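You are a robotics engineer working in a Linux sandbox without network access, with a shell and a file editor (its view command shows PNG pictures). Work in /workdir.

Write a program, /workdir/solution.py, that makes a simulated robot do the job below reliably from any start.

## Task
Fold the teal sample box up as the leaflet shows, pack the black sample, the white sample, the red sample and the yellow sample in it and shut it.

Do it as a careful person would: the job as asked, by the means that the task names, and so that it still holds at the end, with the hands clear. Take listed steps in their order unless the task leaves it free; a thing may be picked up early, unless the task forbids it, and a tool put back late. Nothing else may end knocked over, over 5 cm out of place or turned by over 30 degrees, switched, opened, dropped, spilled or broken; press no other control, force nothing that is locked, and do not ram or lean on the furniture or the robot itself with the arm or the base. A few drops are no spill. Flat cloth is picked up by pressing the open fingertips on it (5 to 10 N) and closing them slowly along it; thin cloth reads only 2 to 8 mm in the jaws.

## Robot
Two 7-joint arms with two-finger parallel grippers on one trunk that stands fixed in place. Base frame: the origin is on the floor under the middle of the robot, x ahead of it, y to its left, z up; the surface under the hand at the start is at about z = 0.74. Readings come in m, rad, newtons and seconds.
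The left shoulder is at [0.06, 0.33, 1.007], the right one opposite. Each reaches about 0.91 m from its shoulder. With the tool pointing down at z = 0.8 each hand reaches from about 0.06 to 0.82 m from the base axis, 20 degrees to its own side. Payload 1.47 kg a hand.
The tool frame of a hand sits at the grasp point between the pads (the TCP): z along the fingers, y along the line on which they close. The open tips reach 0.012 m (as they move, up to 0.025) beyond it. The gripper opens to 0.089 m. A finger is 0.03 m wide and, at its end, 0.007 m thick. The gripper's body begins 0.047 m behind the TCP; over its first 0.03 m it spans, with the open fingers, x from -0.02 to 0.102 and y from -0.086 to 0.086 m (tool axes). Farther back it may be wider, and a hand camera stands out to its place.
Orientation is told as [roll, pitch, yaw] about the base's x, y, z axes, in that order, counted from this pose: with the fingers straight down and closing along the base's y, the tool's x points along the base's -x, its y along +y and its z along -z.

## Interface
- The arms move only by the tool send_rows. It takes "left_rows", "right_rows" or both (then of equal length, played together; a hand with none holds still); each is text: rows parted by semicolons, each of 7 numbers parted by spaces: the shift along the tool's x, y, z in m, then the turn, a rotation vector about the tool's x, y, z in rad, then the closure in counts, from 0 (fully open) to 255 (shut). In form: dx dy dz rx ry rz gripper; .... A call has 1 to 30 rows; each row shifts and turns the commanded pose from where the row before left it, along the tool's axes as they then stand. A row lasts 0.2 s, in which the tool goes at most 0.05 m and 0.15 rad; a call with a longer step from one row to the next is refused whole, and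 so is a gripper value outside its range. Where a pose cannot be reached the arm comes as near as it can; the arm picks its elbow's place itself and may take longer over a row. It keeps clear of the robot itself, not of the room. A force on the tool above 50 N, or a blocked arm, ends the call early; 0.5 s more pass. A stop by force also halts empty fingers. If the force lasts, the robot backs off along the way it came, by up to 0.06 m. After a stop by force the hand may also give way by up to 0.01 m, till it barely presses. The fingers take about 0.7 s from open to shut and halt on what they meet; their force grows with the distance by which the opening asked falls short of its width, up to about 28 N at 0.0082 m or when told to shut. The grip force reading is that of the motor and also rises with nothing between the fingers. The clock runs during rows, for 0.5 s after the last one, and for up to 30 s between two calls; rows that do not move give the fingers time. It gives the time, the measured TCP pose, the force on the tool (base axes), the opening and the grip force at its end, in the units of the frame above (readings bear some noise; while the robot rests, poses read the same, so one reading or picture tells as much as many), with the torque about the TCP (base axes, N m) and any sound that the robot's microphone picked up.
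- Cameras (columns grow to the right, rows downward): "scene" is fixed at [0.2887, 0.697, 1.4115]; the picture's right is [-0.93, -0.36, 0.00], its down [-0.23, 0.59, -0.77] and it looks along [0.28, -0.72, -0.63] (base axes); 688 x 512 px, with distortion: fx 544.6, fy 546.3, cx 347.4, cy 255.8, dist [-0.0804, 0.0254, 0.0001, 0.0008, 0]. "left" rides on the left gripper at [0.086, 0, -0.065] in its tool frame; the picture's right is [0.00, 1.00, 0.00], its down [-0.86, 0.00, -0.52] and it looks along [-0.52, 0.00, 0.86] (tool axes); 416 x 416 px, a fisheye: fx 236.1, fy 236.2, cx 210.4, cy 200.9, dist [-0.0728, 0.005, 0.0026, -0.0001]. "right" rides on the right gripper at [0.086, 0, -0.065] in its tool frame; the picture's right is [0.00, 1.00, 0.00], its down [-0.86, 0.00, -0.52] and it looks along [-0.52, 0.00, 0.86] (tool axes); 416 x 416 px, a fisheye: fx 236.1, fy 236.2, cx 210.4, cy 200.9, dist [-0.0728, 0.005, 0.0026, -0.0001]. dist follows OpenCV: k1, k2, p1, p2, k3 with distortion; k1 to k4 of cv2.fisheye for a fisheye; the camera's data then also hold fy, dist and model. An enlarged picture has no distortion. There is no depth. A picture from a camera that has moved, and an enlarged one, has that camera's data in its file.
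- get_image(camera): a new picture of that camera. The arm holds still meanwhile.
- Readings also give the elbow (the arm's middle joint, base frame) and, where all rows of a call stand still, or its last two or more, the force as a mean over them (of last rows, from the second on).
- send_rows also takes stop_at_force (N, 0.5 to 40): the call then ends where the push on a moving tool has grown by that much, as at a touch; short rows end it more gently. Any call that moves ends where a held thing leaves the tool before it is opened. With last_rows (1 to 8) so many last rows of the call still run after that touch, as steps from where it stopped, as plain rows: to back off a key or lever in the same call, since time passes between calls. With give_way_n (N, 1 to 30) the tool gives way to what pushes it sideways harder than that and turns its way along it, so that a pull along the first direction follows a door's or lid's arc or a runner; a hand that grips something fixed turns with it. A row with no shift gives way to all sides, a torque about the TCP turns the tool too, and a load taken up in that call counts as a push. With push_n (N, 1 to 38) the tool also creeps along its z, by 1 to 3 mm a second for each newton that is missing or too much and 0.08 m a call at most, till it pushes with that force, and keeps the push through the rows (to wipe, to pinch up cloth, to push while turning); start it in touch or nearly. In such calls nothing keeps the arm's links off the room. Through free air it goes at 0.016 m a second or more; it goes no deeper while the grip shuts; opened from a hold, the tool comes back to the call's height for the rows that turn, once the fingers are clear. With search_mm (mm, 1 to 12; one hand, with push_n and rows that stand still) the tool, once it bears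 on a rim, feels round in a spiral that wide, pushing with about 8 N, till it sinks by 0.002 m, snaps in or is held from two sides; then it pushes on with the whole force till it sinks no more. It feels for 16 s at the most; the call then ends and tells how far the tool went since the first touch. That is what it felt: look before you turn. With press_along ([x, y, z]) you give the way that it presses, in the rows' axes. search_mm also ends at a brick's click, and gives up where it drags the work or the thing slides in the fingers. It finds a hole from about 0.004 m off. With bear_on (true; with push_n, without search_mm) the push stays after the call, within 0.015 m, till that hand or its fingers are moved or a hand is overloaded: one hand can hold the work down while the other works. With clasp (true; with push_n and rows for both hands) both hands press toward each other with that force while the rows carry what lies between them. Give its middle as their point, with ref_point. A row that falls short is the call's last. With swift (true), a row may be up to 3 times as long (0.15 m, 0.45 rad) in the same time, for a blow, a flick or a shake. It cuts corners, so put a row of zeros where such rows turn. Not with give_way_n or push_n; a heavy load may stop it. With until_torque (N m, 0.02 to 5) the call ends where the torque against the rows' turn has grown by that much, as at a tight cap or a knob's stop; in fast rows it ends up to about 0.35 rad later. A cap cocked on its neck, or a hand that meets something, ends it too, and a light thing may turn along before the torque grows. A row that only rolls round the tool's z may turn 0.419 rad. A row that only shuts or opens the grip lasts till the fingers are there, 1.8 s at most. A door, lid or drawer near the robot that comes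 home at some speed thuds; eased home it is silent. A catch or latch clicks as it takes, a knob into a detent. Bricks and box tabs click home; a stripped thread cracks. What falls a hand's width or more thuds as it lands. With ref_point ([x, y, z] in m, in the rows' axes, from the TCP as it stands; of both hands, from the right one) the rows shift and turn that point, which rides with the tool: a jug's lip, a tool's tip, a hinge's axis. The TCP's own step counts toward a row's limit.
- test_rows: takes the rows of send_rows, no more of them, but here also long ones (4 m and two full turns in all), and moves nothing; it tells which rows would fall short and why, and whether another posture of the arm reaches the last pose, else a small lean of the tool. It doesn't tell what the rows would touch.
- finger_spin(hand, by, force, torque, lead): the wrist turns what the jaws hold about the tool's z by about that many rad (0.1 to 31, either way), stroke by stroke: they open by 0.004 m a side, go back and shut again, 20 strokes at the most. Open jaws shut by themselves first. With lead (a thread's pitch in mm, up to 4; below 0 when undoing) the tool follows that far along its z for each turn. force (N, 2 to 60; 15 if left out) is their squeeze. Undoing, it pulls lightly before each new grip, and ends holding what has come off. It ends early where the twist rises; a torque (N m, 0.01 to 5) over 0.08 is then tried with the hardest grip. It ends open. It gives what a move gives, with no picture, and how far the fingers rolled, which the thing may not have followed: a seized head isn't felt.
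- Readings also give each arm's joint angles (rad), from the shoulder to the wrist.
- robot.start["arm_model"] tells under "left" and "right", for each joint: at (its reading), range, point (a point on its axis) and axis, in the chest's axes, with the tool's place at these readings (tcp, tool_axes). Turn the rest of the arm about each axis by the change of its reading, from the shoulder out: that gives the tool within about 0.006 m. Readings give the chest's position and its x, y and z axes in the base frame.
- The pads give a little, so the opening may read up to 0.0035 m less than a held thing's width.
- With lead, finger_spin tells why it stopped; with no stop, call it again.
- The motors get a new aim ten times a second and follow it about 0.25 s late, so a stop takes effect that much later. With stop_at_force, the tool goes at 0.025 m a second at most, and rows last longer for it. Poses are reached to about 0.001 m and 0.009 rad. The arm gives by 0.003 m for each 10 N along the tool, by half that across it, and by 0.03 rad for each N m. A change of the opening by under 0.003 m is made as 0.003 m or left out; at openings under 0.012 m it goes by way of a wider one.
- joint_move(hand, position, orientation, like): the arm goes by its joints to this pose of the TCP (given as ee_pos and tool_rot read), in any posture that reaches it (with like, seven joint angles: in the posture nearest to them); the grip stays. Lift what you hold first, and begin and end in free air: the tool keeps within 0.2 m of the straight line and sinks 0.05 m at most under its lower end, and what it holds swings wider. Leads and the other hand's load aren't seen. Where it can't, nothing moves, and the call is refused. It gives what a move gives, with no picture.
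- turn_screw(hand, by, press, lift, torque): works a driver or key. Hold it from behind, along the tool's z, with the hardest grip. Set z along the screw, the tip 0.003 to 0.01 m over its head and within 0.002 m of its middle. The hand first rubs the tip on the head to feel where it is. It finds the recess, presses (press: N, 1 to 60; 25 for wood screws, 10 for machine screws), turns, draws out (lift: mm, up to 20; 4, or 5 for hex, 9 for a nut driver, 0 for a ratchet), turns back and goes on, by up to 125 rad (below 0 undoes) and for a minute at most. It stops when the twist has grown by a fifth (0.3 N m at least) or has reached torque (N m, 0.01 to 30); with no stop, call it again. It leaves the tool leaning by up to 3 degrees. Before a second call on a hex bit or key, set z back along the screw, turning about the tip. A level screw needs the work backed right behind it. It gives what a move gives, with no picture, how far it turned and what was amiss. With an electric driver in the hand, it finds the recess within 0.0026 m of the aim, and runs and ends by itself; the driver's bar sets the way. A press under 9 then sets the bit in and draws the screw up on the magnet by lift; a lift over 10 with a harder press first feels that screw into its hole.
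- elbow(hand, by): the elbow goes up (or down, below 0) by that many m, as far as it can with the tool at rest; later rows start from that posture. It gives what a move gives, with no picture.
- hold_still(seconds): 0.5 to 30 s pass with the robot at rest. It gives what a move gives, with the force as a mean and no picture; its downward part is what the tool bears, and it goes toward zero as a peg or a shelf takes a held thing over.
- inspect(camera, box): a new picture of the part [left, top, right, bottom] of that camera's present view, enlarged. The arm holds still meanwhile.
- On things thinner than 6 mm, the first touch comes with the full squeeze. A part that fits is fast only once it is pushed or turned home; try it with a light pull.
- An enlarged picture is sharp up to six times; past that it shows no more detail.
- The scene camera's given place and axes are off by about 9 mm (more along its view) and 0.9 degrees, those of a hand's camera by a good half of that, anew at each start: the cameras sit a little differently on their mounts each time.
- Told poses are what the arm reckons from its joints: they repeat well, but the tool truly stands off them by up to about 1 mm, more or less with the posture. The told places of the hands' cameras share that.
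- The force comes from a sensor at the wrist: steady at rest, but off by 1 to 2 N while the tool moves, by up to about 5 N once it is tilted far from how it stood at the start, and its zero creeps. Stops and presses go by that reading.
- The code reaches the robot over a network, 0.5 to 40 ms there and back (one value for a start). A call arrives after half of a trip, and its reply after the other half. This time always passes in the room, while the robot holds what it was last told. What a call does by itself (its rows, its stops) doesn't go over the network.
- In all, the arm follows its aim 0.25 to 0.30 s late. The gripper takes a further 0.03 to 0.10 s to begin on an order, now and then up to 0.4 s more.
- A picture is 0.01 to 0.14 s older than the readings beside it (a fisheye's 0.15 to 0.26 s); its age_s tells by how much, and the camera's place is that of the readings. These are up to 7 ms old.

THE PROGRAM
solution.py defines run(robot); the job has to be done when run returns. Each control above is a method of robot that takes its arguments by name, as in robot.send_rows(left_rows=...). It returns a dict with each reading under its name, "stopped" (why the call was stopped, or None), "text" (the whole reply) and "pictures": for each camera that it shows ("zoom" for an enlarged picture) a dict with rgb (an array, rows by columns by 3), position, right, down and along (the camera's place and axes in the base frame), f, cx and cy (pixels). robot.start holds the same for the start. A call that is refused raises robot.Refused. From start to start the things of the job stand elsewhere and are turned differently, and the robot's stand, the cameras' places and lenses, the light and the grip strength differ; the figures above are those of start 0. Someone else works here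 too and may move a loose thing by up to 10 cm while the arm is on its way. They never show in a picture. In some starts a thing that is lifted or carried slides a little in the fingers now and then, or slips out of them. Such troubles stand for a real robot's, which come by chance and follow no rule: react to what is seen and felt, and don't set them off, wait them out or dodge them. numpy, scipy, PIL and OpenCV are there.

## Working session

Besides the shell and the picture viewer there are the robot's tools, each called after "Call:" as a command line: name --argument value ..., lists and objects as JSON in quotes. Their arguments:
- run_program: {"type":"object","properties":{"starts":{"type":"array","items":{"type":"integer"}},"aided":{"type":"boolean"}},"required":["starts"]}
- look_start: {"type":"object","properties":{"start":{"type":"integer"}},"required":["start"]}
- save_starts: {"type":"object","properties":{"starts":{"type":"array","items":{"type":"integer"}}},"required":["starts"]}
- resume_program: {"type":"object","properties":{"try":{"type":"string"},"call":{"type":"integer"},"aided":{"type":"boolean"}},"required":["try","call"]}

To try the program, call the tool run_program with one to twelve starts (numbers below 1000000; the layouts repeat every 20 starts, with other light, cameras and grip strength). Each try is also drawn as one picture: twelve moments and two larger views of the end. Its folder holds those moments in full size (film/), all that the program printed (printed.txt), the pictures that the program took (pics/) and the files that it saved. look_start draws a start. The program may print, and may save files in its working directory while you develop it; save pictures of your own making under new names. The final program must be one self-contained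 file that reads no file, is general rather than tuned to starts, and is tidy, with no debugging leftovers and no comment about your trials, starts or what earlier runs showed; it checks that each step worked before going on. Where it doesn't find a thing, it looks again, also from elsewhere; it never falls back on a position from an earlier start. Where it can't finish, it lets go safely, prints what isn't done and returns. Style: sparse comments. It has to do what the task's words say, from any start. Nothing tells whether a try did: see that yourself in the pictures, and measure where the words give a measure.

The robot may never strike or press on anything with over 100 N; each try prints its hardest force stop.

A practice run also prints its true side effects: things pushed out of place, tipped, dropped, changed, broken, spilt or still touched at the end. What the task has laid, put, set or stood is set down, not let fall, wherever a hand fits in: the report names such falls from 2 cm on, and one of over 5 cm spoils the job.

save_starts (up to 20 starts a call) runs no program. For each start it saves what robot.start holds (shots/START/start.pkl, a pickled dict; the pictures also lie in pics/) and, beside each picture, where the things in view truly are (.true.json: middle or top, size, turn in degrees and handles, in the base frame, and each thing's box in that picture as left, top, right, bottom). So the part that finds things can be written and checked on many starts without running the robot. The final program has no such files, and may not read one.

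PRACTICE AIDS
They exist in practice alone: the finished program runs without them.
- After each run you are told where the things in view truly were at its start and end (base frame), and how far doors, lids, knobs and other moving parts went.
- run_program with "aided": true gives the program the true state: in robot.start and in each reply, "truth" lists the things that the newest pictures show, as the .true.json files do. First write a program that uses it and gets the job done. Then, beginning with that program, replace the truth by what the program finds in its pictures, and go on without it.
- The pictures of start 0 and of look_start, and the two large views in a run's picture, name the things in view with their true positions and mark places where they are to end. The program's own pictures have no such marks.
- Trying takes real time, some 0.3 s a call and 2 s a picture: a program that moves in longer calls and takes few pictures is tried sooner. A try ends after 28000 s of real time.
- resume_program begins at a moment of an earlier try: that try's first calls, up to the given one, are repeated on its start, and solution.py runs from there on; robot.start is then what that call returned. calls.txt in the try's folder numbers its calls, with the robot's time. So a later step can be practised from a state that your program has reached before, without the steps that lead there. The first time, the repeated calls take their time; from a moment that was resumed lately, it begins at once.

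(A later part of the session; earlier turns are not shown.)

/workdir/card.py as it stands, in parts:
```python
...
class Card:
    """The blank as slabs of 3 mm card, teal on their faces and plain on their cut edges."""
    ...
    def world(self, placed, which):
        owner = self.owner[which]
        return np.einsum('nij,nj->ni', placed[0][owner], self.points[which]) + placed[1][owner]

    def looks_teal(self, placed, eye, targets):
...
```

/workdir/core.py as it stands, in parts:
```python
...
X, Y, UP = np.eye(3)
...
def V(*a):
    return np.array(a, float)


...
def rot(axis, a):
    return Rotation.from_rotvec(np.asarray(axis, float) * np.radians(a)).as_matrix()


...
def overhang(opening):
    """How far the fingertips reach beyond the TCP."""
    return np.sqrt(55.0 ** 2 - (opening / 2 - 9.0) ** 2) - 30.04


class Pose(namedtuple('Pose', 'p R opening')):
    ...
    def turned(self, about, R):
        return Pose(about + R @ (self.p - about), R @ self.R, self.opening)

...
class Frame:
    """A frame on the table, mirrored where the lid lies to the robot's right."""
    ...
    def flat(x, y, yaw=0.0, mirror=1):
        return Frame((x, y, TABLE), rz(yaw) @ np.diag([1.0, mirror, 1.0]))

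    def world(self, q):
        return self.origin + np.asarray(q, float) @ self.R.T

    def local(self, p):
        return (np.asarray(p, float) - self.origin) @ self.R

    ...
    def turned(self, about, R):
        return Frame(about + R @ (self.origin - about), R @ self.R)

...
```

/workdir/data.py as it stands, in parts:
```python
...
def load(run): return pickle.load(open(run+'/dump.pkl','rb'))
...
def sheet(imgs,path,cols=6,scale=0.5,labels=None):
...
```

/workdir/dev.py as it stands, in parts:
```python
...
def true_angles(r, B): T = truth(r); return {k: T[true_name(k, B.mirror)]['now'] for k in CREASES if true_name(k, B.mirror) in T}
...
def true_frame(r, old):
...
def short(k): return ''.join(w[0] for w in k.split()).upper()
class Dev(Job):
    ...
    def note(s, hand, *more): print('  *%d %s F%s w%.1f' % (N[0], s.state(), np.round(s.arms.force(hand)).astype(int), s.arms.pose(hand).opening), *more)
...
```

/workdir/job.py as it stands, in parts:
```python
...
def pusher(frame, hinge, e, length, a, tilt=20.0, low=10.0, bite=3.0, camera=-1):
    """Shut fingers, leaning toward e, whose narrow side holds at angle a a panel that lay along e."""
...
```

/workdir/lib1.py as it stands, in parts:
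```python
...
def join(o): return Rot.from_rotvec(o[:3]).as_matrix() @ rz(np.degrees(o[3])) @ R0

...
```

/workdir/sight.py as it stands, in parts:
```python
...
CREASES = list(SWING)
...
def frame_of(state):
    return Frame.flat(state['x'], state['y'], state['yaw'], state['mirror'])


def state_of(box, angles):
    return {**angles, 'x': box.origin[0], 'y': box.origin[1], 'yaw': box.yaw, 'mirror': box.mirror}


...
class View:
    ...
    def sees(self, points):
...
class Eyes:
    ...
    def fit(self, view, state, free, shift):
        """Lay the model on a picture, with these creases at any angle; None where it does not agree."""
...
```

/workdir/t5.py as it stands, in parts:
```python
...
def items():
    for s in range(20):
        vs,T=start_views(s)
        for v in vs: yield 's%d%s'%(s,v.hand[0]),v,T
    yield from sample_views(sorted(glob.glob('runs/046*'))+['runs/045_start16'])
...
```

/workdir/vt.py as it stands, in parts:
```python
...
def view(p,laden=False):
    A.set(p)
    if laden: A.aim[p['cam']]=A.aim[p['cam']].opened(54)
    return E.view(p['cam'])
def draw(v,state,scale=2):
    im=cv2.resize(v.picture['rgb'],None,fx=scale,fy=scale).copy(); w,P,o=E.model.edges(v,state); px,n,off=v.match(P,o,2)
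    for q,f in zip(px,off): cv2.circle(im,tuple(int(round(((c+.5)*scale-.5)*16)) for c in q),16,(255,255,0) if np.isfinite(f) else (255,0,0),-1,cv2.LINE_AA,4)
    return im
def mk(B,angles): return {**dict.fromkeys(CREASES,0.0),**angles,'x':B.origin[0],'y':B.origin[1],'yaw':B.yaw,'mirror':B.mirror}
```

```bash
cd /workdir && sed -n 400,760p job.py
```

```text
        self.arms.grip(hand, 0)
        for _ in range(3):
            if self.arms.pose(hand).opening > 11.5:
                self.note(hand)
                self.arms.go(hand, *[self.astride(270, tilt, 41).opened(0) for tilt in (-6, 4)], turn=2)
        home = self.arms.pose(hand).opening < 11.5
        self.arms.grip(hand, 30 if home else 55)
        self.arms.shift(hand, 70 * UP, step=10)
        return home

    def roll(self):
        """Bring the inner wall over and down between the fingers."""
        hand = self.front_hand

        def over(a, bent):
            angle = a + bent
            tilt = np.interp(angle, (195, 262), (40, 0))
            q = V(0, -76.5, 1.5) + 48 * W(a) + 6.8 * W(a + min(bent, 90)) + 35 * W(angle) + 1.5 * W(angle - 90)
            q -= U(tilt) * np.interp(angle, (125, 155), (7, 0))
            opening = (q[1] + 78) / cos(tilt) + np.interp(angle, (180, 215), (6, 0)) if angle > 180 else 62
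            return self.box.tip(q, lean(-Y, tilt) @ camera_toward(X), min(opening, 62), Y)
        for _ in self.till('front wall', 80):
            self.hold_base()
            self.hover(hand, 0, -130, X, 160, 62)
            start = (self.angles['front wall'] - 7, self.angles['wall top'] + 1)
            clear = over(*start).moved(self.box.R @ (-20 * Y))
            self.arms.go(hand, clear.moved(40 * UP))
            self.arms.feel(hand, clear)
            self.arms.go(hand, *[over(*s) for s in steps(start, (55, 58), (75, 70), (90, 85), (90, 120), size=4)], step=4)
            self.note(hand)
            self.arms.go(hand, *[self.astride(*s) for s in ((225, 15, 37), (235, 2, 40), (245, -8, 42))], step=2, turn=3)
            self.note(hand)
            for s in ((252, -7, 42), (258, -4, 42), (264, -1, 41), (270, 2, 41)):
                self.arms.go(hand, self.astride(*s), step=1.5, turn=1)
            self.note(hand)
            if self.pinch():
                self.angles.update(dict.fromkeys(ROLLED, 90.0))
                self.hover(hand, 0, -71, X)
                self.look(hand, 'front wall')
            else:
                self.hover(hand, 0, -130, X, 160, 62)
                self.look(hand, 'front wall', 'wall top', 'inner wall')
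        self.lock()

    def lock(self):
        """Press on the rolled wall till both tabs have clicked into the base."""
        hand = self.front_hand
        for x in (0, 35, -15):
            self.hover(hand, x, -72, X)
            seat = self.box.tip((x, -72, 52), camera_toward(X))
            self.arms.go(hand, seat.moved(25 * UP))
            self.arms.press(hand, seat, 20)
            self.arms.shift(hand, 30 * UP, step=10)
            self.hover(hand, 0, -71, X)
            self.look(hand, 'front wall')
            if self.angles['front wall'] < 85:
                raise Trouble('the front wall is not locked')
            if self.arms.clicks >= 2:
                break
            around = self.astride(270, 0, 41).opened(34)
            self.arms.go(hand, around.moved(55 * UP))
            self.arms.feel(hand, around)
            self.pinch()
        self.angles.update(dict.fromkeys(ROLLED, 90.0))
        self.locked = ROLLED

    def back_ears(self):
        self.release()
        self.hover(self.lid_hand, 0, 170, Y)
        self.hold_base()
        self.ears(self.lid_hand, 'back')

    def lid_pusher(self, x, length, wall, lid=0.0, bite=4.0, camera=1):
        tilt = np.interp(wall, (0, 70), (45, 35))
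        if lid == 0:
            return pusher(self.box, V(x, 76.5, 1.5), Y, length, wall, tilt, 14, bite, camera)
        return pusher(self.box, V(x, 76.5, 49.6), Y, length - 48.1, 90 + lid, tilt, 14, bite, camera)

    def raise_lid(self, x, length, gap, hold):
        hand = self.lid_hand

        def at(wall, lid=0.0, bite=4.0):
            return self.lid_pusher(x, length, wall, lid, bite, -1)
        for _ in self.till('back wall', 25):
            self.bring(INSET, self.station - 70)
            self.hover(hand, 0, 240, -Y)
            self.look(hand, 'back wall', shift=12)
            self.line_up(hand, 280)
            self.hold_base()
            start = max(self.angles['back wall'] - 1, 0)
            self.check_overhang([at(start)])
            self.arms.go(hand, at(start, 0, -gap).moved(70 * UP))
            self.arms.feel(hand, at(start, 0, -gap))
            self.arms.go(hand, *[at(*s) for s in steps((start, 0), (90, 0), (90, 20), size=4)], step=10)
            self.arms.wait(hold)
            self.note(hand)
            way = [at(*s) for s in steps((90, 20), (90, 0), (40, 0), size=10)]
            self.arms.go(hand, *way, way[-1].moved(self.box.R @ V(0, 40, 30)), step=15)
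            self.angles.update({'back wall': 42, 'lid': 5})
            self.arms.travel(hand, self.box.tip((0, 200, 250), camera_toward(X)), height=250)
            self.look(hand, 'back wall')

    def back_wall(self):
        """Crease the back wall, then lay the lid down again as a backing for its wings and flap."""
        hand = self.lid_hand
        self.raise_lid(-55, 232.5, 16, 0.5)
        self.hold_base()
        self.arms.travel(hand, self.box.tip((0, 200, 250), camera_toward(X)), height=250)

        def at(a):
            return self.box.tip(V(0, 76.5, 1.5) + 175 * U(a) + (1.5 + 7 * sin(a)) * U(a + 90), camera_toward(X))
        self.arms.go(hand, at(self.angles['back wall'] + 14))
        self.arms.go(hand, *[at(a) for a in steps(self.angles['back wall'] + 14, 5)], step=10)
        self.arms.press(hand, at(0), 8)
        self.arms.wait(10)
        self.arms.shift(hand, 50 * UP, step=10)
        self.hover(hand, 0, 260, X)
        self.angles.update({'back wall': 3, 'lid': 0})
        self.look(hand, 'back wall')

    def flap(self):
        hand = self.lid_hand
        for _ in self.till('flap', 30):
            self.bring(INSET, self.station - 70)
            self.hover(hand, 0, 310, Y)
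            self.line_up(hand, 290, within=7)
            self.hold(self.front_hand, 0, 205, 25, camera=X)
            self.look(hand, shift=12)
            self.fold(hand, self.box, V(-56, 267.7, 1.5), Y, 41.3, self.angles['flap'], 100, camera=1)
            self.hover(hand, 0, 310, Y)
            self.angles['flap'] = 48
            self.look(hand, 'flap')

    def wings(self):
        hinges = {end: V(82 * s, 230, 1.5) for end, s in ENDS.items()}
        if self.lid_held:
            self.hold(self.front_hand, 0, 160, 25, camera=X)
        self.seesaw('far wing', self.front_hand, self.lid_hand, 152, hinges['far'], 41, self.station - 70)
        for end in ('far', 'near'):
            if end == 'near':
                self.clear_of_robot(self.lid_hand, 230, 122.6, self.station - 70)
            self.hold(self.front_hand, 0, 160, 25, camera=X)
            self.stand_up(end + ' wing', self.lid_hand, hinges[end], 41, 90.5, 159)

    def open_box(self):
        self.hold_base()
        self.raise_lid(-60, 192, 45, 12)
        self.arms.travel(self.lid_hand, self.box.tip((0, 200, 250), camera_toward(X)), height=250)
        self.line_up(self.lid_hand, 0, 118, self.station, within=12)
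        self.release()
        self.park(self.lid_hand)
        self.hover(self.front_hand, 0, -20, -Y, 160)
        self.look(self.front_hand, 'back wall', shift=15)
        self.park(self.front_hand)

    def grasp_pose(self, hand, sample, height, opening):
        """Fingers across the sample's length, the camera outward, leaning to the shoulder as far as the reach needs."""
        d = sample.origin - shoulder(hand)
        camera = sample.R[:, 1] * np.sign(sample.R[:, 1] @ rz(heading(d) + SIDE[hand] * 70)[:, 0])
        for tilt in range(0, 31, 2):
            Q = lean(-rz(heading(d))[:, 0], tilt) @ camera_toward(camera)
            pose = Frame(sample.origin, np.eye(3)).tip((0, 0, 0), Q, opening)
            if spare_reach(hand, pose.moved(-pose.R[:, 2] * 110)) > 15:
                break
        return pose.moved(-pose.R[:, 2] * height)

    def reach_for(self, name):
        """Come close over a sample, following it if it has been moved."""
        height, misses = 110, 0
        for attempt in range(12):
            old = self.samples[name]
            hand = 'left' if old.origin[1] > 0 else 'right'
            pose = self.grasp_pose(hand, old, height, OPEN).moved(((0, 0, 0), (-70, 0, 70), (40, 60 * SIDE[hand], 70))[misses % 3])
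            far = np.linalg.norm((pose.p - self.arms.aim[hand].p)[:2]) > 130
            self.arms.travel(hand, within_reach(hand, pose), height=200 * far)
            found = self.eyes.find_sample(self.eyes.view(hand), name, self.table, old.origin)
            self.samples[name] = found or old
            if found and np.linalg.norm(found.origin - old.origin) < (15 if height < 100 else 5 * (attempt > 3)):
                return hand
            misses = 0 if found else misses + 1
            height = 40 if found and height > 100 else 110
            if misses and misses % 3 == 0:
                self.park(hand)
                strength, sample = self.spot_samples(self.overview(430 - 40 * misses)).get(name, (0, None))
                self.samples[name] = sample if strength > 0.8 * SURE[name] else old
        raise Trouble(f'the {name} sample is not to be found')

    def take(self, name):
        for _ in range(3):
            hand = self.reach_for(name)
            sample = self.samples[name]
            opening = 69 if np.abs(self.box.local(sample.origin)).max() < 85 else 80
            slant = np.hypot(*self.grasp_pose(hand, sample, 0, 60).R[:2, 2])
            pose = self.grasp_pose(hand, sample, 14 * slant - 14.5, 60)
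            self.arms.go(hand, self.grasp_pose(hand, sample, 12, opening), step=20)
            blocked = self.arms.go(hand, pose.opened(opening), step=5, touch=6)
            if not blocked:
                self.arms.grip(hand, GRIP)
            self.note(hand)
            if not blocked and abs(self.arms.pose(hand).opening - 60) < 4:
                self.carried = name, hand, pose.opened(GRIP)
                self.arms.shift(hand, -pose.R[:, 2] * 65, step=12, carrying=True)
                return hand
            self.arms.grip(hand, opening)
            self.arms.shift(hand, -pose.R[:, 2] * 65, step=12)
        raise Trouble(f'the {name} sample cannot be gripped')

    def stow(self, hand, name):
        """Carry the sample round the lid and set it down level in its place."""
        held = self.arms.aim[hand]
        pitch = np.degrees(np.arcsin(held.R[2, 0]))

        def at(height):
            put = self.box.tip((*SLOTS[name], 7 + height), camera_toward(-Y), 60)
            return put.turned(put.p + put.R[:, 2] * overhang(60), rot(put.R[:, 1], pitch)).opened(GRIP)
        if np.linalg.norm((held.p - self.box.origin)[:2]) > 120:
            height = 200 if hand == self.lid_hand else 130
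            beside = within_reach(hand, at(height).moved(self.box.R @ ((130 - SLOTS[name][0]) * X)))
            turning = V(beside.p[0], 380 * SIDE[hand], beside.p[2])
            self.arms.go(hand, held._replace(p=turning), beside._replace(p=turning), beside, step=30, carrying=True)
        self.arms.go(hand, at(130), step=30, carrying=True)
        box = self.box
        self.look(hand, shift=20)
        if np.linalg.norm(self.box.origin - box.origin) < 7 and abs(self.box.yaw - box.yaw) < 3:
            self.box = box
        self.arms.go(hand, at(130), at(55), step=20, carrying=True)
        if not self.arms.go(hand, at(22), step=5, touch=4, carrying=True):
            self.arms.go(hand, at(-3), step=2, touch=2, carrying=True)
        self.note(hand, round(self.arms.pose(hand).p[2] - at(0).p[2], 1))
        if self.arms.pose(hand).p[2] > at(13).p[2] or self.arms.pose(hand).opening < 56:
            raise Trouble(f'the {name} sample does not reach its place')
        self.arms.grip(hand, 66)
        self.carried = None
        self.samples[name] = Frame(self.box.world((*SLOTS[name], 21)), rz(self.box.yaw))
        self.arms.shift(hand, 60 * UP, step=10)
        self.arms.shift(hand, 70 * UP)

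    def pack(self, name):
        hand = self.take(name)
        self.stow(hand, name)
        lying = self.eyes.lying_sample(self.eyes.view(hand), self.samples[name].origin)
        self.note(hand, lying and np.round(self.box.local(lying.origin)))
        if lying and self.box.local(lying.origin)[2] > 36:
            raise Trouble(f'the {name} sample does not lie flat in the box')
        self.park(hand)

    def tuck(self):
        """One hand brings the lid over; the other takes it by the flap and leads the flap and the wings inside."""
        lid_hand, hand = self.lid_hand, self.front_hand
        self.arms.travel(hand, self.box.tip((0, -190, 200), camera_toward(-Y)), height=170)

        def behind(wall, lid=0.0):
            return self.lid_pusher(-40, 192, wall, lid, 3)

        def on_flap(lid, flap, off=0.0):
            angle = 90 + lid + flap
            axis = np.interp(angle, (188, 275), (92, 120))
            corner = V(0, 76.5, 49.6) + 143.1 * U(90 + lid) + 24 * U(angle) + (4.5 + off) * U(angle - 90)
            return self.box.tip(corner + 12 * U(axis + 90) - 3 * U(axis), lean(Y, 90 - axis) @ camera_toward(-Y))

        def backstop(off):
            return pusher(self.box, V(0, 76.5 + off, 1.5), Y, 48, 90, low=9, camera=1)
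        start = self.angles['back wall'] - 4
        self.arms.travel(lid_hand, behind(start).moved(self.box.R @ (55 * Y)), height=240)
        self.arms.feel(lid_hand, behind(start))
        self.arms.go(lid_hand, *[behind(*s) for s in steps((start, 0), (90, 0), (90, 51), size=4)], step=10)
        self.note(lid_hand)
        self.arms.go(hand, on_flap(50, 48, 30))
        self.arms.go(hand, *[on_flap(*s) for s in steps((50, 48), (51, 76))], step=6)
        self.arms.go(lid_hand, behind(90, 51).moved(self.box.R @ V(0, 15, 15)), backstop(30).moved(100 * UP), backstop(30), step=20)
        self.arms.go(lid_hand, backstop(0), step=4)
        self.note(hand)
        self.arms.go(hand, *[on_flap(*s) for s in steps((51, 76), (56, 90), (62, 104), (69, 112), size=3)], step=6)
        self.note(hand)
        self.arms.go(hand, *[on_flap(*s) for s in steps((69, 112), (74, 110), (76, 106), size=2)], step=4)
        self.note(hand)
        self.arms.go(hand, on_flap(76, 106, 8), on_flap(76, 106, 15).moved(10 * UP), step=3)
        self.arms.shift(hand, 40 * UP, step=15)

    def shut(self):
        hand = self.front_hand
        self.arms.travel(hand, self.box.tip((0, -20, 170 if self.angles['lid'] < 25 else 250), camera_toward(-Y)), height=250)
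        self.look(hand, 'back wall', shift=20)
        if self.angles['lid'] < 70:
            self.tuck()
        self.arms.go(hand, self.box.tip((0, -45, 100), camera_toward(-Y)), step=15)
        self.arms.feel(hand, self.box.tip((0, -45, 52), camera_toward(-Y)), step=3, limit=8)
        self.arms.wait(5)
        self.note(hand)
        self.arms.shift(hand, 20 * UP, step=5)
        self.arms.shift(self.lid_hand, self.box.R @ V(0, 20, 0), step=10)
        self.park(self.lid_hand)
        self.hover(hand, 0, -20, -Y, 160)
        tucked = {'lid': 91, 'flap': 88, 'near wing': 95, 'far wing': 95}
        self.angles.update({'back wall': 88, **tucked})
        self.look(hand, *tucked)
        if self.angles['back wall'] + self.angles['lid'] < 174 or min(self.angles[name] for name in tucked) < 50:
            raise Trouble('the lid does not stay shut')
        self.park(hand)

    def let_go(self):
        """Put back a sample that is still held, and take both hands out of the work."""
        if self.carried:
            (name, hand, taken), self.carried = self.carried, None
            self.arms.grip(hand, GRIP)
            if self.arms.pose(hand).opening > 56:
                self.arms.travel(hand, taken.moved(25 * UP), height=230)
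                self.arms.go(hand, taken, step=2, touch=2)
            else:
                self.samples[name] = Frame(V(*self.arms.pose(hand).p[:2], SAMPLE_TOP), np.eye(3))
        for hand in sorted(SIDE, key=lambda hand: hand == self.holder):
            if self.arms.pose(hand).opening > self.arms.aim[hand].opening + 4:
                self.arms.grip(hand, min(self.arms.pose(hand).opening + 9, OPEN))
            self.arms.go(hand, within_reach(hand, self.arms.aim[hand].above(130)), step=10)
            if self.table:
                self.park(hand)
        self.holder, self.lid_held = None, False

    def recover(self, creases):
        self.let_go()
        if self.box and self.eyes.mount:
            self.arms.travel(self.front_hand, self.box.tip((0, 20, 260), camera_toward(X), OPEN), height=260)
            self.look(self.front_hand, *[name for name in CREASES if name.endswith(creases)], shift=40)
            self.park(self.front_hand)

    def stages(self):
        """Each stage's name, its method, and the creases that it may leave at any angle."""
        return [('laying the blank at the table edge', self.set_up, ()),
                ('folding the sides', self.sides, ('side', 'ear')),
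                ('folding the front ears', self.front_ears, ('front ear',)),
                ('raising the front wall', self.front_wall, ('front wall',)),
                ('creasing its top', self.wall_top, ('front wall', 'wall top')),
                ('rolling the inner wall in', self.roll, ('front wall', 'wall top', 'inner wall')),
                ('folding the back ears', self.back_ears, ('back ear',)),
                ('raising the back wall', self.back_wall, ('back wall',)),
                ('folding the flap', self.flap, ('back wall', 'flap')),
                ('folding the wings', self.wings, ('back wall', 'wing')),
                ('raising the lid', self.open_box, ('back wall',)),
                *[(f'packing the {name} sample', partial(self.pack, name), ('back wall',)) for name in SLOTS],
                ('shutting the lid', self.shut, ('back wall', 'lid', 'flap'))]

    def attempt(self, name, stage, creases):
        for left in (2, 1, 0):
            try:
                return stage()
            except Trouble as trouble:
                if not left:
                    raise
                print(f'Trying {name} again: {trouble}.')
                self.recover(creases)
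```

```bash
cd /workdir && cat t10.py; echo ----; cat t9.py; echo ----; cat t8.py; echo ----; cat data.py; echo ----; cat vt.py; echo ----; cat ed.py; echo; cat runs/056_start32/printed.txt | cut -c1-220
```

```text
from vt import *
d=load('runs/056_start32'); P=d['pics']; st=d['states']; E.mount=pickle.loads(st[max(st)])['mount']
ims=[];lab=[]
for n in (564,575,617,630):
    s=pickle.loads(st[n]); v=view(P[n]); ims.append(draw(v,mk(Frame(*s['box']),s['angles']),1)); lab.append(n); print({k:round(a) for k,a in s['angles'].items()})
sheet(ims,'v/a.png',4,0.9,lab)
----
from sv import *
ims=[];lab=[]
for r,ns in (('047_start58',(233,235,237,239)),('047_start35',(216,218)),('047_start23',(118,120))):
    P=load('runs/'+r)['pics']
    for n in ns: ims.append(P[n]['pic']['rgb']); lab.append(r[-2:]+':%d'%n)
sheet(ims,'v/a.png',4,0.9,lab)
----
from sv import *
import glob
rng=np.random.default_rng(0)
for r in sorted(glob.glob('runs/04[5678]_*')):
    try: d=load(r)
    except Exception: continue
    P=d['pics']; st=d['states']
    if not st: continue
    m=pickle.loads(st[max(st)])['mount']
    if not m: continue
    E.mount=m; out=[]
    for n,p in P.items():
        if not p['stage'].startswith('packing'): continue
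        k=p['stage'].split()[2]; T=truth(p)
        if k+' sample' not in T: continue
        tr=true_sample(T[k+' sample']); v=view(p)
        if not 765<tr.origin[2]<775 or np.linalg.norm((tr.origin-v.p)[:2])>200: continue
        f=E.lying_sample(v,tr.origin+np.r_[rng.uniform(-8,8,2),0]); c=E.last
        fs=[]
        for _ in range(4):
            a=rng.uniform(0,360); q=tr.origin+rz(a)@X*rng.uniform(30,100)
            if any(np.linalg.norm(true_sample(t).origin-q)<25 for kk,t in T.items() if kk.endswith(' sample')): continue
            E.lying_sample(v,q); fs.append(E.last)
        out.append('%d%s h%d %.2f e%s f%.2f'%(n,k[0],v.p[2]-770,c,f and int(np.linalg.norm(f.origin-tr.origin)),max(fs)))
    print(r,' | '.join(out),flush=True)
----
import pickle, numpy as np, cv2
def load(run): return pickle.load(open(run+'/dump.pkl','rb'))
CHAIN=[('034',0,65),('038',65,146),('039',146,168),('041',168,225),('042',225,258),('043',258,370),('045',370,999)]
def chain16():
    out=dict(looks=[],pics={},states={})
    for r,a,b in CHAIN:
        d=load(f'runs/{r}_start16')
        out['looks']+=[l for l in d['looks'] if a<l['n']<=b]
        for k in ('pics','states'): out[k].update({n:v for n,v in d[k].items() if a<n<=b})
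    return out
def sheet(imgs,path,cols=6,scale=0.5,labels=None):
    ims=[]
    for i,im in enumerate(imgs):
        im=cv2.resize(np.ascontiguousarray(im[:,:,::-1]),None,fx=scale,fy=scale,interpolation=cv2.INTER_AREA if scale<1 else cv2.INTER_LINEAR)
        if labels: cv2.putText(im,str(labels[i]),(2,12),0,0.42,(0,255,255),1)
        ims.append(im)
    h=max(i.shape[0] for i in ims); w=max(i.shape[1] for i in ims)
    S=np.zeros((h*((len(ims)+cols-1)//cols),w*cols,3),'u1')
    for i,im in enumerate(ims): S[i//cols*h:i//cols*h+im.shape[0],i%cols*w:i%cols*w+im.shape[1]]=im
    cv2.imwrite(path,S)
----
import sys, time, pickle, numpy as np, cv2
from data import *
exec(''.join(open(p+'.py').read() for p in ('core','card','sight')))
src=open('dev.py').read(); exec(src[:src.index('class Dev')])
class FakeArms:
    def set(s,p): s.p=p; s.aim={h:Pose(*p['poses'][h]) for h in SIDE}
    def call(s,name,camera): return {'pictures':{camera:s.p['pic']}}
    def pose(s,h): return Pose(*s.p['poses'][h])
A=FakeArms(); E=Eyes(A)
def view(p,laden=False):
    A.set(p)
    if laden: A.aim[p['cam']]=A.aim[p['cam']].opened(54)
    return E.view(p['cam'])
def draw(v,state,scale=2):
    im=cv2.resize(v.picture['rgb'],None,fx=scale,fy=scale).copy(); w,P,o=E.model.edges(v,state); px,n,off=v.match(P,o,2)
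    for q,f in zip(px,off): cv2.circle(im,tuple(int(round(((c+.5)*scale-.5)*16)) for c in q),16,(255,255,0) if np.isfinite(f) else (255,0,0),-1,cv2.LINE_AA,4)
    return im
def mk(B,angles): return {**dict.fromkeys(CREASES,0.0),**angles,'x':B.origin[0],'y':B.origin[1],'yaw':B.yaw,'mirror':B.mirror}
----
def sub(s,a,b,n=1):
    assert s.count(a)>=1,(a,s.count(a))
    assert n==0 or s.count(a)==n,(a,s.count(a))
    return s.replace(a,b)
def between(s,a,b,new):
    i=s.index(a); j=s.index(b,i); return s[:i]+new+s[j:]
class F:
    def __init__(s,p): s.p=p; s.t=open(p).read()
    def sub(s,a,b,n=1): s.t=sub(s.t,a,b,n); return s
    def between(s,a,b,new): s.t=between(s.t,a,b,new); return s
    def __enter__(s): return s
    def __exit__(s,e,*a):
        if not e: open(s.p,'w').write(s.t)

[9] folding the wings @449
  UNWIND 453 r [120 -54 -59 144 -45] [ 59 -26  -7 146  18] 1.4
  476 in24 y-131 -2.0 e(-1.4 -0.1 -0.2) s0.94 FW:-0(-0) | IW=91 BW=3 F=50 NS=90 NBE=86 FS=92 FBE=95 tilt4
  *479 NW=12 tilt6 F[-11  -6  31] w88.0
Trying folding the wings again: the left hand met something on its way.
  RECOVER 482 ['wings', 'seesaw', 'fold', 'feel'] NW=1 tilt9
  UNWIND 490 r [ 53 -74 -39 145 -38] [-18 -49   1 149   1] 1.2
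  493 in26 y-131 -2.2 e(-0.0 0.0 -0.0) s0.97 BW:6(+2) NW:-2(+99) FW:0(+99) | FW=89 WT=88 BW=4 L=3 FFE=90
  506 in26 y-131 -2.3 e(-0.9 -0.0 -0.2) s0.93 FW:-0(-0) |  tilt6
  *511  tilt8 F[-11  -4  31] w88.0
  *514 L=1 FW=68 tilt10 F[ 5  0 -3] w0.0
  518 in27 y-131 -1.6 e(-1.1 -0.4 -0.5) s0.92 FW:31(-1) | NW=-1 FW=32 tilt5
  531 in27 y-132 -2.2 e(-0.7 -0.2 -0.3) s1.00 FW:30(-3) |  tilt6
Trying folding the wings again: the card does not overhang the table far enough.
  RECOVER 531 ['wings', 'stand_up', 'fold', 'check_overhang']  tilt6
  538 in27 y-132 -2.0 e(0.1 0.1 -0.2) s0.97 BW:7(+2) NW:-4(+99) FW:32(+99) | L=3
  550 in27 y-132 -2.0 e(-0.3 -0.2 -0.2) s1.00 FW:31(-2) |  tilt7
  *556 FW=161 tilt7 F[0 0 2] w0.0
  559 in28 y-132 -1.5 e(-1.0 -0.9 -0.4) s0.99 FW:95(-1) | FW=96 tilt7
  564 in29 y-132 -1.2 e(0.5 0.3 -0.1) s0.82  | 
  575 in98 y-134 0.9 e(-0.4 0.3 -0.2) s0.83  | BW=7
  587 in100 y-133 1.1 e(1.9 -0.5 -0.0) s1.00 NW:1(+1) |  tilt9
  *594 NW=158 tilt9 F[-1  1  2] w0.0
  597 in101 y-133 -0.1 e(1.6 -1.2 -0.1) s0.99 NW:94(-1) | NW=94 tilt9
[10] raising the lid @597
  UNWIND 611 l [ 31 -60 -31 147 -27] [-18 -49   1 148   0] 0.8
  617 AGAIN in100 y-132 -0.1 e(0.6 0.9 -0.1) s0.72  | NFE=90
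  630 in31 y-130 -2.0 e(0.8 0.3 0.1) s0.74  | 
  641 in26 y-132 -0.3 e(-0.6 0.2 0.0) s0.85  | 
  645 in28 y-134 -0.2 e(0.9 -1.7 0.1) s0.93 BW:10(+3) | 
  *659 BW=90 L=21 F[0 1 0] w0.0
  662 in28 y-131 -0.6 e(-0.1 0.3 -0.2) s0.93 BW:45(-0) | BW=45
  680 in59 y-107 -0.8 e(-0.4 -0.2 -0.1) s0.96  | BW=41
  691 in93 y-80 -0.7 e(0.0 -0.5 0.1) s0.93  | 
  699 in117 y-60 -0.9 e(0.2 -0.7 -0.2) s0.91  | BW=40
  703 in117 y-58 -0.8 e(0.2 1.0 -0.1) s0.99 BW:40(-0) | 
  UNWIND 706 r [ 24 -57 -27 147 -23] [-18 -49   1 149   1] 0.7
[11] packing the black sample @707
  711 (4 calls) moved 12 e [ 0.9 -1.2 -3. ] 0 1.8
  *714 L=7 F[-1  1  3] w59.9
  719 in116 y-60 -0.9 e(-0.3 -1.0 -0.1) s0.98  | 
  *722  F[ 0  0 -2] w59.9 -2.4
   held 714:[ 2  0 12]/0 723:[ 1 -2 13]/0
  *726  F[0 0 0] w66.4 [36. 32. 23.]
[12] packing the white sample @727
  731 (4 calls) moved 10 e [ 1.  -1.5 -2. ] 0 1.6
  *734  F[0 0 0] w59.9
  739 in118 y-59 -1.1 e(-1.2 -0.2 -0.0) s0.98  | 
  *742  F[0 1 0] w59.9 6.2
   held 734:[ 1 -1 15]/0 743:[ 1  1 22]/0
  *746  F[0 0 0] w66.4 [-36.  32.  22.]
  UNWIND 749 l [-39 -51  16 148  12] [-17 -48   1 148   0] 3.4
[13] packing the red sample @750
  754 (4 calls) moved 9 e [ 2.1 -1.2  1. ] -1 1.4
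  *757  F[0 0 2] w59.9
  761 in117 y-59 -1.1 e(-0.8 0.7 -0.0) s1.00  | 
  *764  F[0 0 1] w59.9 0.7
   held 757:[-1 -1 16]/0 759:[-1  1 17]/1
  *768  F[0 0 0] w66.4 [ 35. -24.  23.]
[14] packing the yellow sample @769
  773 (4 calls) moved 5 e [ 1.  -0.7  0. ] 0 1.3
  *776  F[0 1 2] w59.9
  780 in118 y-58 -1.1 e(0.2 1.7 -0.0) s0.99  | 
  *783  F[0 1 0] w59.9 7.7
   held 776:[ 0  0 17]/0 784:[ 3  2 23]/0
  *787  F[0 0 1] w66.4 [-39. -27.  22.]
  UNWIND 790 r [ 17 -55 -23 148 -19] [-18 -49   1 149   0] 1.3
[15] shutting the lid @791
  793 in117 y-60 -1.4 e(0.7 -0.8 -0.3) s0.98 BW:37(-2) | 
  *798 BW=90 L=50 NBE=90 F[0 2 1] w0.0
  *802 F=72 F[ 0 -1  3] w0.0
  *803 L=71 F=111 F[ 2 -3  3] w0.0
  *804 L=77 F=106 F[ 2 -3  2] w0.0
  *809 L=89 F=91 F[0 0 1] w0.0
  814 in117 y-60 -1.4 e(0.4 0.2 -0.3) s0.98 L:91(-1) F:72(-16) NW:68(-26) FW:91(-5) | BW=87 L=92 F=87
DONE 815
```

```bash
cd /workdir && cat > t10.py <<'EOF'
from vt import *
d=load('runs/056_start32'); P=d['pics']; st=d['states']; E.mount=pickle.loads(st[max(st)])['mount']
ims=[];lab=[]
for n in (564,630):
    s=pickle.loads(st[n]); v=view(P[n]); B=Frame(*s['box']); ims.append(draw(v,mk(B,s['angles']),2)); lab.append(n); print({short(k):round(a) for k,a in s['angles'].items()})
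    print({short(k):round(a) for k,a in true_angles(P[n],B).items()})
sheet(ims,'v/a.png',2,0.9,lab)
EOF
python3 t10.py
```

```text
{'B': 0, 'FW': 96, 'WT': 90, 'IW': 90, 'BW': 7, 'L': 0, 'F': 49, 'NS': 91, 'NW': -4, 'NFE': 90, 'NBE': 85, 'FS': 91, 'FFE': 90, 'FBE': 95}
{'FW': 96, 'WT': 88, 'IW': 91, 'BW': 5, 'L': 2, 'NS': 90, 'NBE': 86, 'FS': 92, 'FBE': 95}
{'B': 0, 'FW': 95, 'WT': 90, 'IW': 90, 'BW': 10, 'L': 0, 'F': 44, 'NS': 91, 'NW': 96, 'NFE': 90, 'NBE': 85, 'FS': 92, 'FFE': 90, 'FBE': 95}
{'FW': 96, 'WT': 88, 'IW': 91, 'BW': 7, 'NS': 90, 'NFE': 90, 'NBE': 86, 'FS': 92, 'FBE': 95}
```

View /workdir/v/a.png

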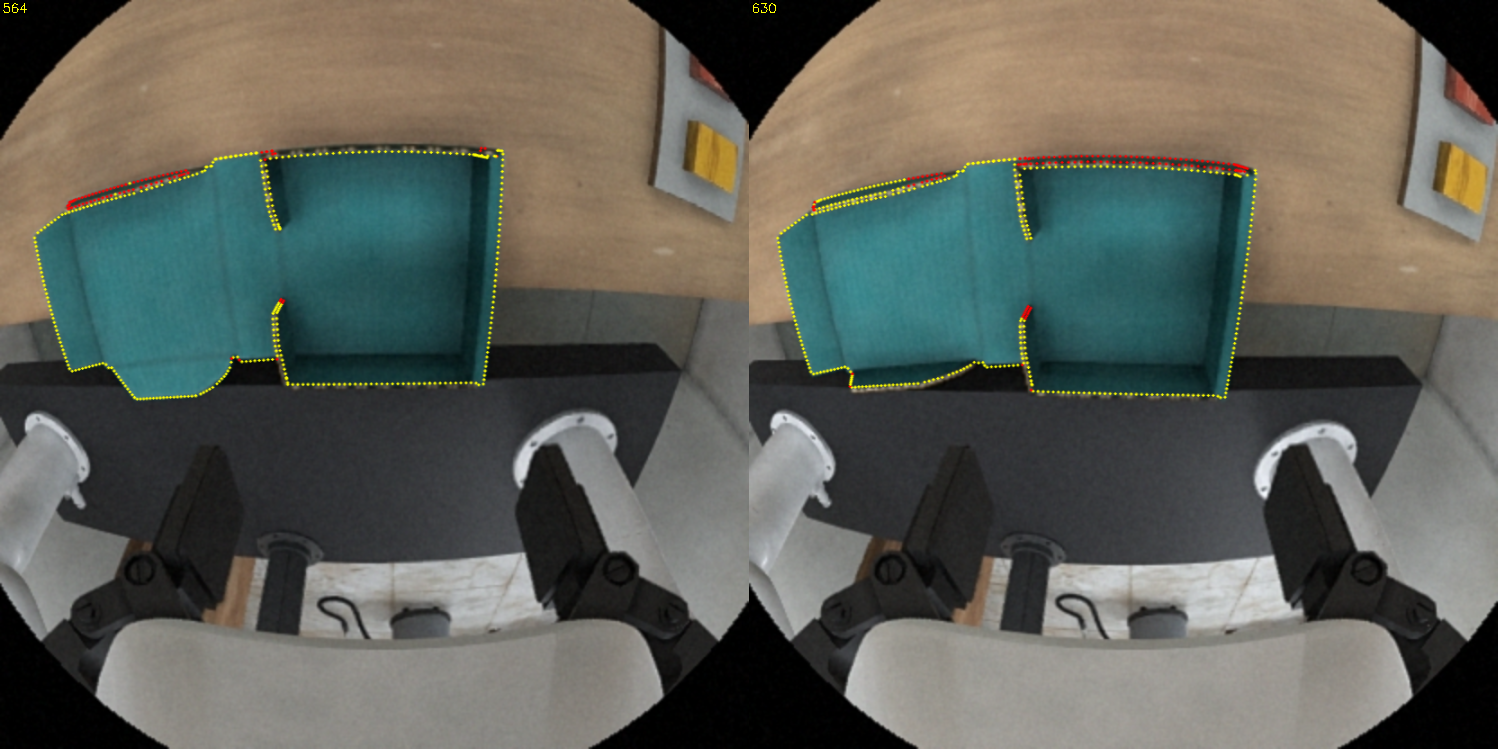

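```bash
cd /workdir && cat > t11.py <<'EOF'
from vt import *
import glob
from multiprocessing import Pool
def edges2(self, view, state, wanted=None):
    placed = self.placed(state)
    which = np.flatnonzero(wanted[self.owner]) if wanted is not None else np.arange(len(self.owner))
    which = which[view.sees(self.world(placed, which))]
    points = self.world(placed, which)
    across = np.cross(np.einsum('nij,nj->ni', placed[0][self.owner[which]], self.tangents[which]), points - view.p)
    across /= np.linalg.norm(across, axis=1, keepdims=True) + 1e-9
    a0,a, b, c, d,d0 = (self.looks_teal(placed, view.p, points + k * across) for k in (-4.4,-2.2, -0.2, 0.2, 2.2,4.4))
    keep = (a == b) & (b != c) & (c == d) & np.where(b,a0,d0)
    return which[keep], points[keep], across[keep] * np.where(b[keep], 1, -1)[:, None]
old=Card.edges
def one(a):
    r,l,p,m=a; E.mount=m; out=[]
    for fn in (old,edges2):
        Card.edges=fn
        v=view(p,l['stage'].startswith('packing')); B=Frame(*l['box']); free=list(l['free'])
        if l['stage'] in LOCKED and l['angles']['back wall']!=0 or l['stage'].startswith(('folding the back','raising the back')): free.append('back wall')
        s=E.fit(v,state_of(B,l['angles']),[n for n in CREASES if n in free],l['k'].get('shift',8.0))
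        T=true_frame(p,B); t=true_angles(p,B)
        if s is None: out.append((E.last[0],np.nan,np.nan,np.nan)); continue
        F=frame_of(s); out.append((E.last[0],np.linalg.norm(F.origin-T.origin),abs(F.yaw-T.yaw),max([abs(s[f]-t[f]) for f in l['free'] if f in t]+[0])))
    return r,l['n'],l['stage'],out
LOCKED=['folding the flap','folding the wings','raising the lid','shutting the lid']+['packing the %s sample'%k for k in ('black','white','red','yellow')]
jobs=[]
for r in ('049_start30','050_start29','050_start32','056_start32'):
    d=load('runs/'+r); m=pickle.loads(d['states'][max(d['states'])])['mount']
    jobs+=[(r,l,d['pics'][l['n']],m) for l in d['looks'] if l['n'] in d['pics'] and not l['stage'].startswith('laying')]
t0=time.time()
with Pool(4) as P: R=P.map(one,jobs)
a=np.array([x[3] for x in R]); print(len(R),time.time()-t0)
for k in (0,1): print(np.nanpercentile(a[:,k,0],(0,3,10,50)).round(2),np.nanpercentile(a[:,k,1],(50,90,100)).round(1),np.nanpercentile(a[:,k,2],(50,90,100)).round(1),np.nanpercentile(a[:,k,3],(50,90,97,100)).round(1),np.isnan(a[:,k,1]).sum())
for x in R:
    o=np.array(x[3])
    if o[:,0].min()<0.86 or np.nanmax(o[:,3])>8 or np.isnan(o).any(): print(x[0],x[1],x[2],o.round(2).tolist())
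EOF
nproc; OMP_NUM_THREADS=1 python3 t11.py
```

```text
2
139 139.85759377479553
[0.49 0.61 0.86 0.97] [1.5 2.9 4.3] [0.3 0.5 0.8] [ 0.3  2.3 13.8 60.8] 8
[0.54 0.72 0.91 0.98] [1.4 2.9 5.4] [0.3 0.5 0.9] [ 0.3  2.2 12.  58.6] 5
049_start30 357 raising the lid [[0.7, nan, nan, nan], [0.71, nan, nan, nan]]
050_start29 114 the sides [[0.95, 2.02, 0.32, 12.55], [0.95, 2.05, 0.31, 0.51]]
050_start29 182 rolling the inner wall in [[0.92, 3.22, 0.17, 3.82], [0.77, 3.22, 0.17, 11.95]]
050_start29 402 raising the lid [[0.85, 0.71, 0.09, 0.0], [0.93, 0.72, 0.08, 0.0]]
050_start29 452 packing the black sample [[0.91, 1.19, 0.1, 60.75], [0.86, 1.19, 0.09, 58.59]]
050_start29 464 packing the black sample [[0.56, nan, nan, nan], [0.59, nan, nan, nan]]
050_start29 486 packing the white sample [[0.86, 1.84, 0.14, 0.0], [0.95, 1.72, 0.06, 0.0]]
050_start29 506 packing the red sample [[0.51, nan, nan, nan], [0.54, nan, nan, nan]]
050_start29 531 packing the yellow sample [[0.49, nan, nan, nan], [0.72, 5.43, 0.27, 0.0]]
050_start29 544 shutting the lid [[0.66, nan, nan, nan], [0.7, nan, nan, nan]]
050_start29 565 shutting the lid [[0.74, 3.58, 0.26, 34.47], [0.97, 2.85, 0.26, 20.44]]
050_start32 131 the sides [[0.83, 1.88, 0.01, 4.53], [0.9, 1.87, 0.01, 4.56]]
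050_start32 156 the sides [[0.78, 1.64, 0.01, 24.79], [0.84, 1.69, 0.01, 25.01]]
056_start32 564 folding the wings [[0.61, nan, nan, nan], [0.63, nan, nan, nan]]
056_start32 575 folding the wings [[0.83, 0.47, 0.22, 0.0], [0.92, 0.44, 0.21, 0.0]]
056_start32 614 raising the lid [[0.65, nan, nan, nan], [0.76, 0.27, 0.13, 0.0]]
056_start32 630 raising the lid [[0.74, 0.86, 0.13, 0.0], [0.85, 0.88, 0.14, 0.0]]
056_start32 641 raising the lid [[0.58, nan, nan, nan], [0.89, 0.16, 0.06, 0.0]]
056_start32 814 shutting the lid [[0.98, 0.46, 0.29, 26.34], [0.99, 0.45, 0.29, 26.29]]
```

```bash
cd /workdir && cat > t12.py <<'EOF'
exec(''.join(open(p+'.py').read() for p in ('core','card','sight','job')).replace('self.note(','print('))
for edge in (250,400):
  table=Frame.flat(edge,0)
  for name,hinge,L in (('side',V(86.3,-35,1.5),48.4),('wing',V(82,230,1.5),41)):
    for ins in (22,28):
      box=Frame.flat(edge+ins,-130); axis=np.cross(X,UP)
      def low(p): return table.local([p.p+p.R@(x,y,overhang(0)) for x in (-13,13) for y in (-7,7)])[:,2].min()
      def at(frame,a,bite=3.): return pusher(frame,hinge,X,L,a,np.interp(a,(120,160),(20,12)),np.interp(a,(0,20,50,80),(11,16,16,10)),bite)
      f=box.turned(table.origin,rot(axis,6))
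      print(edge,name,ins,'seesaw',round(low(at(f,0,-14)),1),[round(low(at(f,a)),1) for a in (0,6,12,20)],'flat',[round(low(at(box,a)),1) for a in (24,28,31,34,38,42)],round(low(at(box,24,-14)),1))
EOF
python3 t12.py
python3 - <<'EOF'
import pickle,numpy as np
d=pickle.load(open('/workdir/runs/056_start32/dump.pkl','rb'))
for n in range(478,484):
    if n in d['truths']:
        t,p,f=d['truths'][n]; T={x['name'].replace('teal sample box ',''):x for x in t}
        print(n,p['left'][0].round(1),f['left'].round(1),{k:(round(v['now']) if 'now' in v else v.get('tilt')) for k,v in T.items() if 'sample' not in k or k=='teal sample box'})
EOF
```

```text
250 side 22 seesaw 0.4 [np.float64(-1.4), np.float64(1.9), np.float64(5.1), np.float64(9.1)] flat [np.float64(-6.0), np.float64(-3.1), np.float64(-1.0), np.float64(1.0), np.float64(3.7), np.float64(6.3)] 0.9
250 side 28 seesaw 1.0 [np.float64(-0.8), np.float64(2.5), np.float64(5.7), np.float64(9.7)] flat [np.float64(-6.0), np.float64(-3.1), np.float64(-1.0), np.float64(1.0), np.float64(3.7), np.float64(6.3)] 0.9
250 wing 22 seesaw -0.8 [np.float64(-2.6), np.float64(-0.1), np.float64(2.3), np.float64(5.4)] flat [np.float64(-9.0), np.float64(-6.6), np.float64(-4.8), np.float64(-3.1), np.float64(-0.9), np.float64(1.3)] -2.1
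250 wing 28 seesaw -0.2 [np.float64(-2.0), np.float64(0.5), np.float64(2.9), np.float64(6.0)] flat [np.float64(-9.0), np.float64(-6.6), np.float64(-4.8), np.float64(-3.1), np.float64(-0.9), np.float64(1.3)] -2.1
400 side 22 seesaw 0.4 [np.float64(-1.4), np.float64(1.9), np.float64(5.1), np.float64(9.1)] flat [np.float64(-6.0), np.float64(-3.1), np.float64(-1.0), np.float64(1.0), np.float64(3.7), np.float64(6.3)] 0.9
400 side 28 seesaw 1.0 [np.float64(-0.8), np.float64(2.5), np.float64(5.7), np.float64(9.7)] flat [np.float64(-6.0), np.float64(-3.1), np.float64(-1.0), np.float64(1.0), np.float64(3.7), np.float64(6.3)] 0.9
400 wing 22 seesaw -0.8 [np.float64(-2.6), np.float64(-0.1), np.float64(2.3), np.float64(5.4)] flat [np.float64(-9.0), np.float64(-6.6), np.float64(-4.8), np.float64(-3.1), np.float64(-0.9), np.float64(1.3)] -2.1
400 wing 28 seesaw -0.2 [np.float64(-2.0), np.float64(0.5), np.float64(2.9), np.float64(6.0)] flat [np.float64(-9.0), np.float64(-6.6), np.float64(-4.8), np.float64(-3.1), np.float64(-0.9), np.float64(1.3)] -2.1
478 [392.7 159.8 889.2] [0.2 0.  0.5] {'teal sample box': 6, 'inside': None, 'lid': 1, 'back wall': 3, 'left back ear': 86, 'left lid wing': 12, 'right back ear': 95, 'right lid wing': 0, 'lid flap': 50, 'left side': 90, 'right side': 92, 'inner wall': 91}
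479 [392.6 159.8 889.2] [ 0.2 -0.1  0. ] {'teal sample box': 6, 'inside': None, 'lid': 1, 'back wall': 3, 'left back ear': 86, 'left lid wing': 12, 'right back ear': 95, 'right lid wing': 0, 'lid flap': 50, 'left side': 90, 'right side': 92, 'inner wall': 91}
480 [435.   92.3 811.6] [ 0.4 -0.4  0. ] {'teal sample box': 7, 'inside': None, 'lid': 1, 'back wall': 3, 'right lid wing': 0, 'left back ear': 86, 'left lid wing': 12, 'right back ear': 95, 'lid flap': 50, 'left side': 90, 'right side': 92, 'inner wall': 91}
481 [434.2  93.1 767.2] [-1.  -0.4  3.2] {'teal sample box': 5, 'inside': None, 'lid': 4, 'back wall': 3, 'right lid wing': 0, 'left back ear': 86, 'left lid wing': 5, 'right back ear': 95, 'lid flap': 50, 'left side': 90, 'right side': 92, 'inner wall': 91}
482 [434.3  93.3 767.2] [ 0.  -0.4  1.8] {'teal sample box': 9, 'inside': None, 'lid': 1, 'back wall': 3, 'right lid wing': 0, 'left back ear': 86, 'left lid wing': 1, 'right back ear': 95, 'lid flap': 50, 'left side': 90, 'right side': 92, 'inner wall': 91}
483 [433.9  91.9 894.5] [ 0.2 -0.2  0.1] {'teal sample box': 8, 'inside': None, 'lid': 1, 'back wall': 3, 'left back ear': 86, 'left lid wing': 1, 'right back ear': 95, 'right lid wing': 0, 'lid flap': 50, 'left side': 90, 'right side': 92, 'inner wall': 91}
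```

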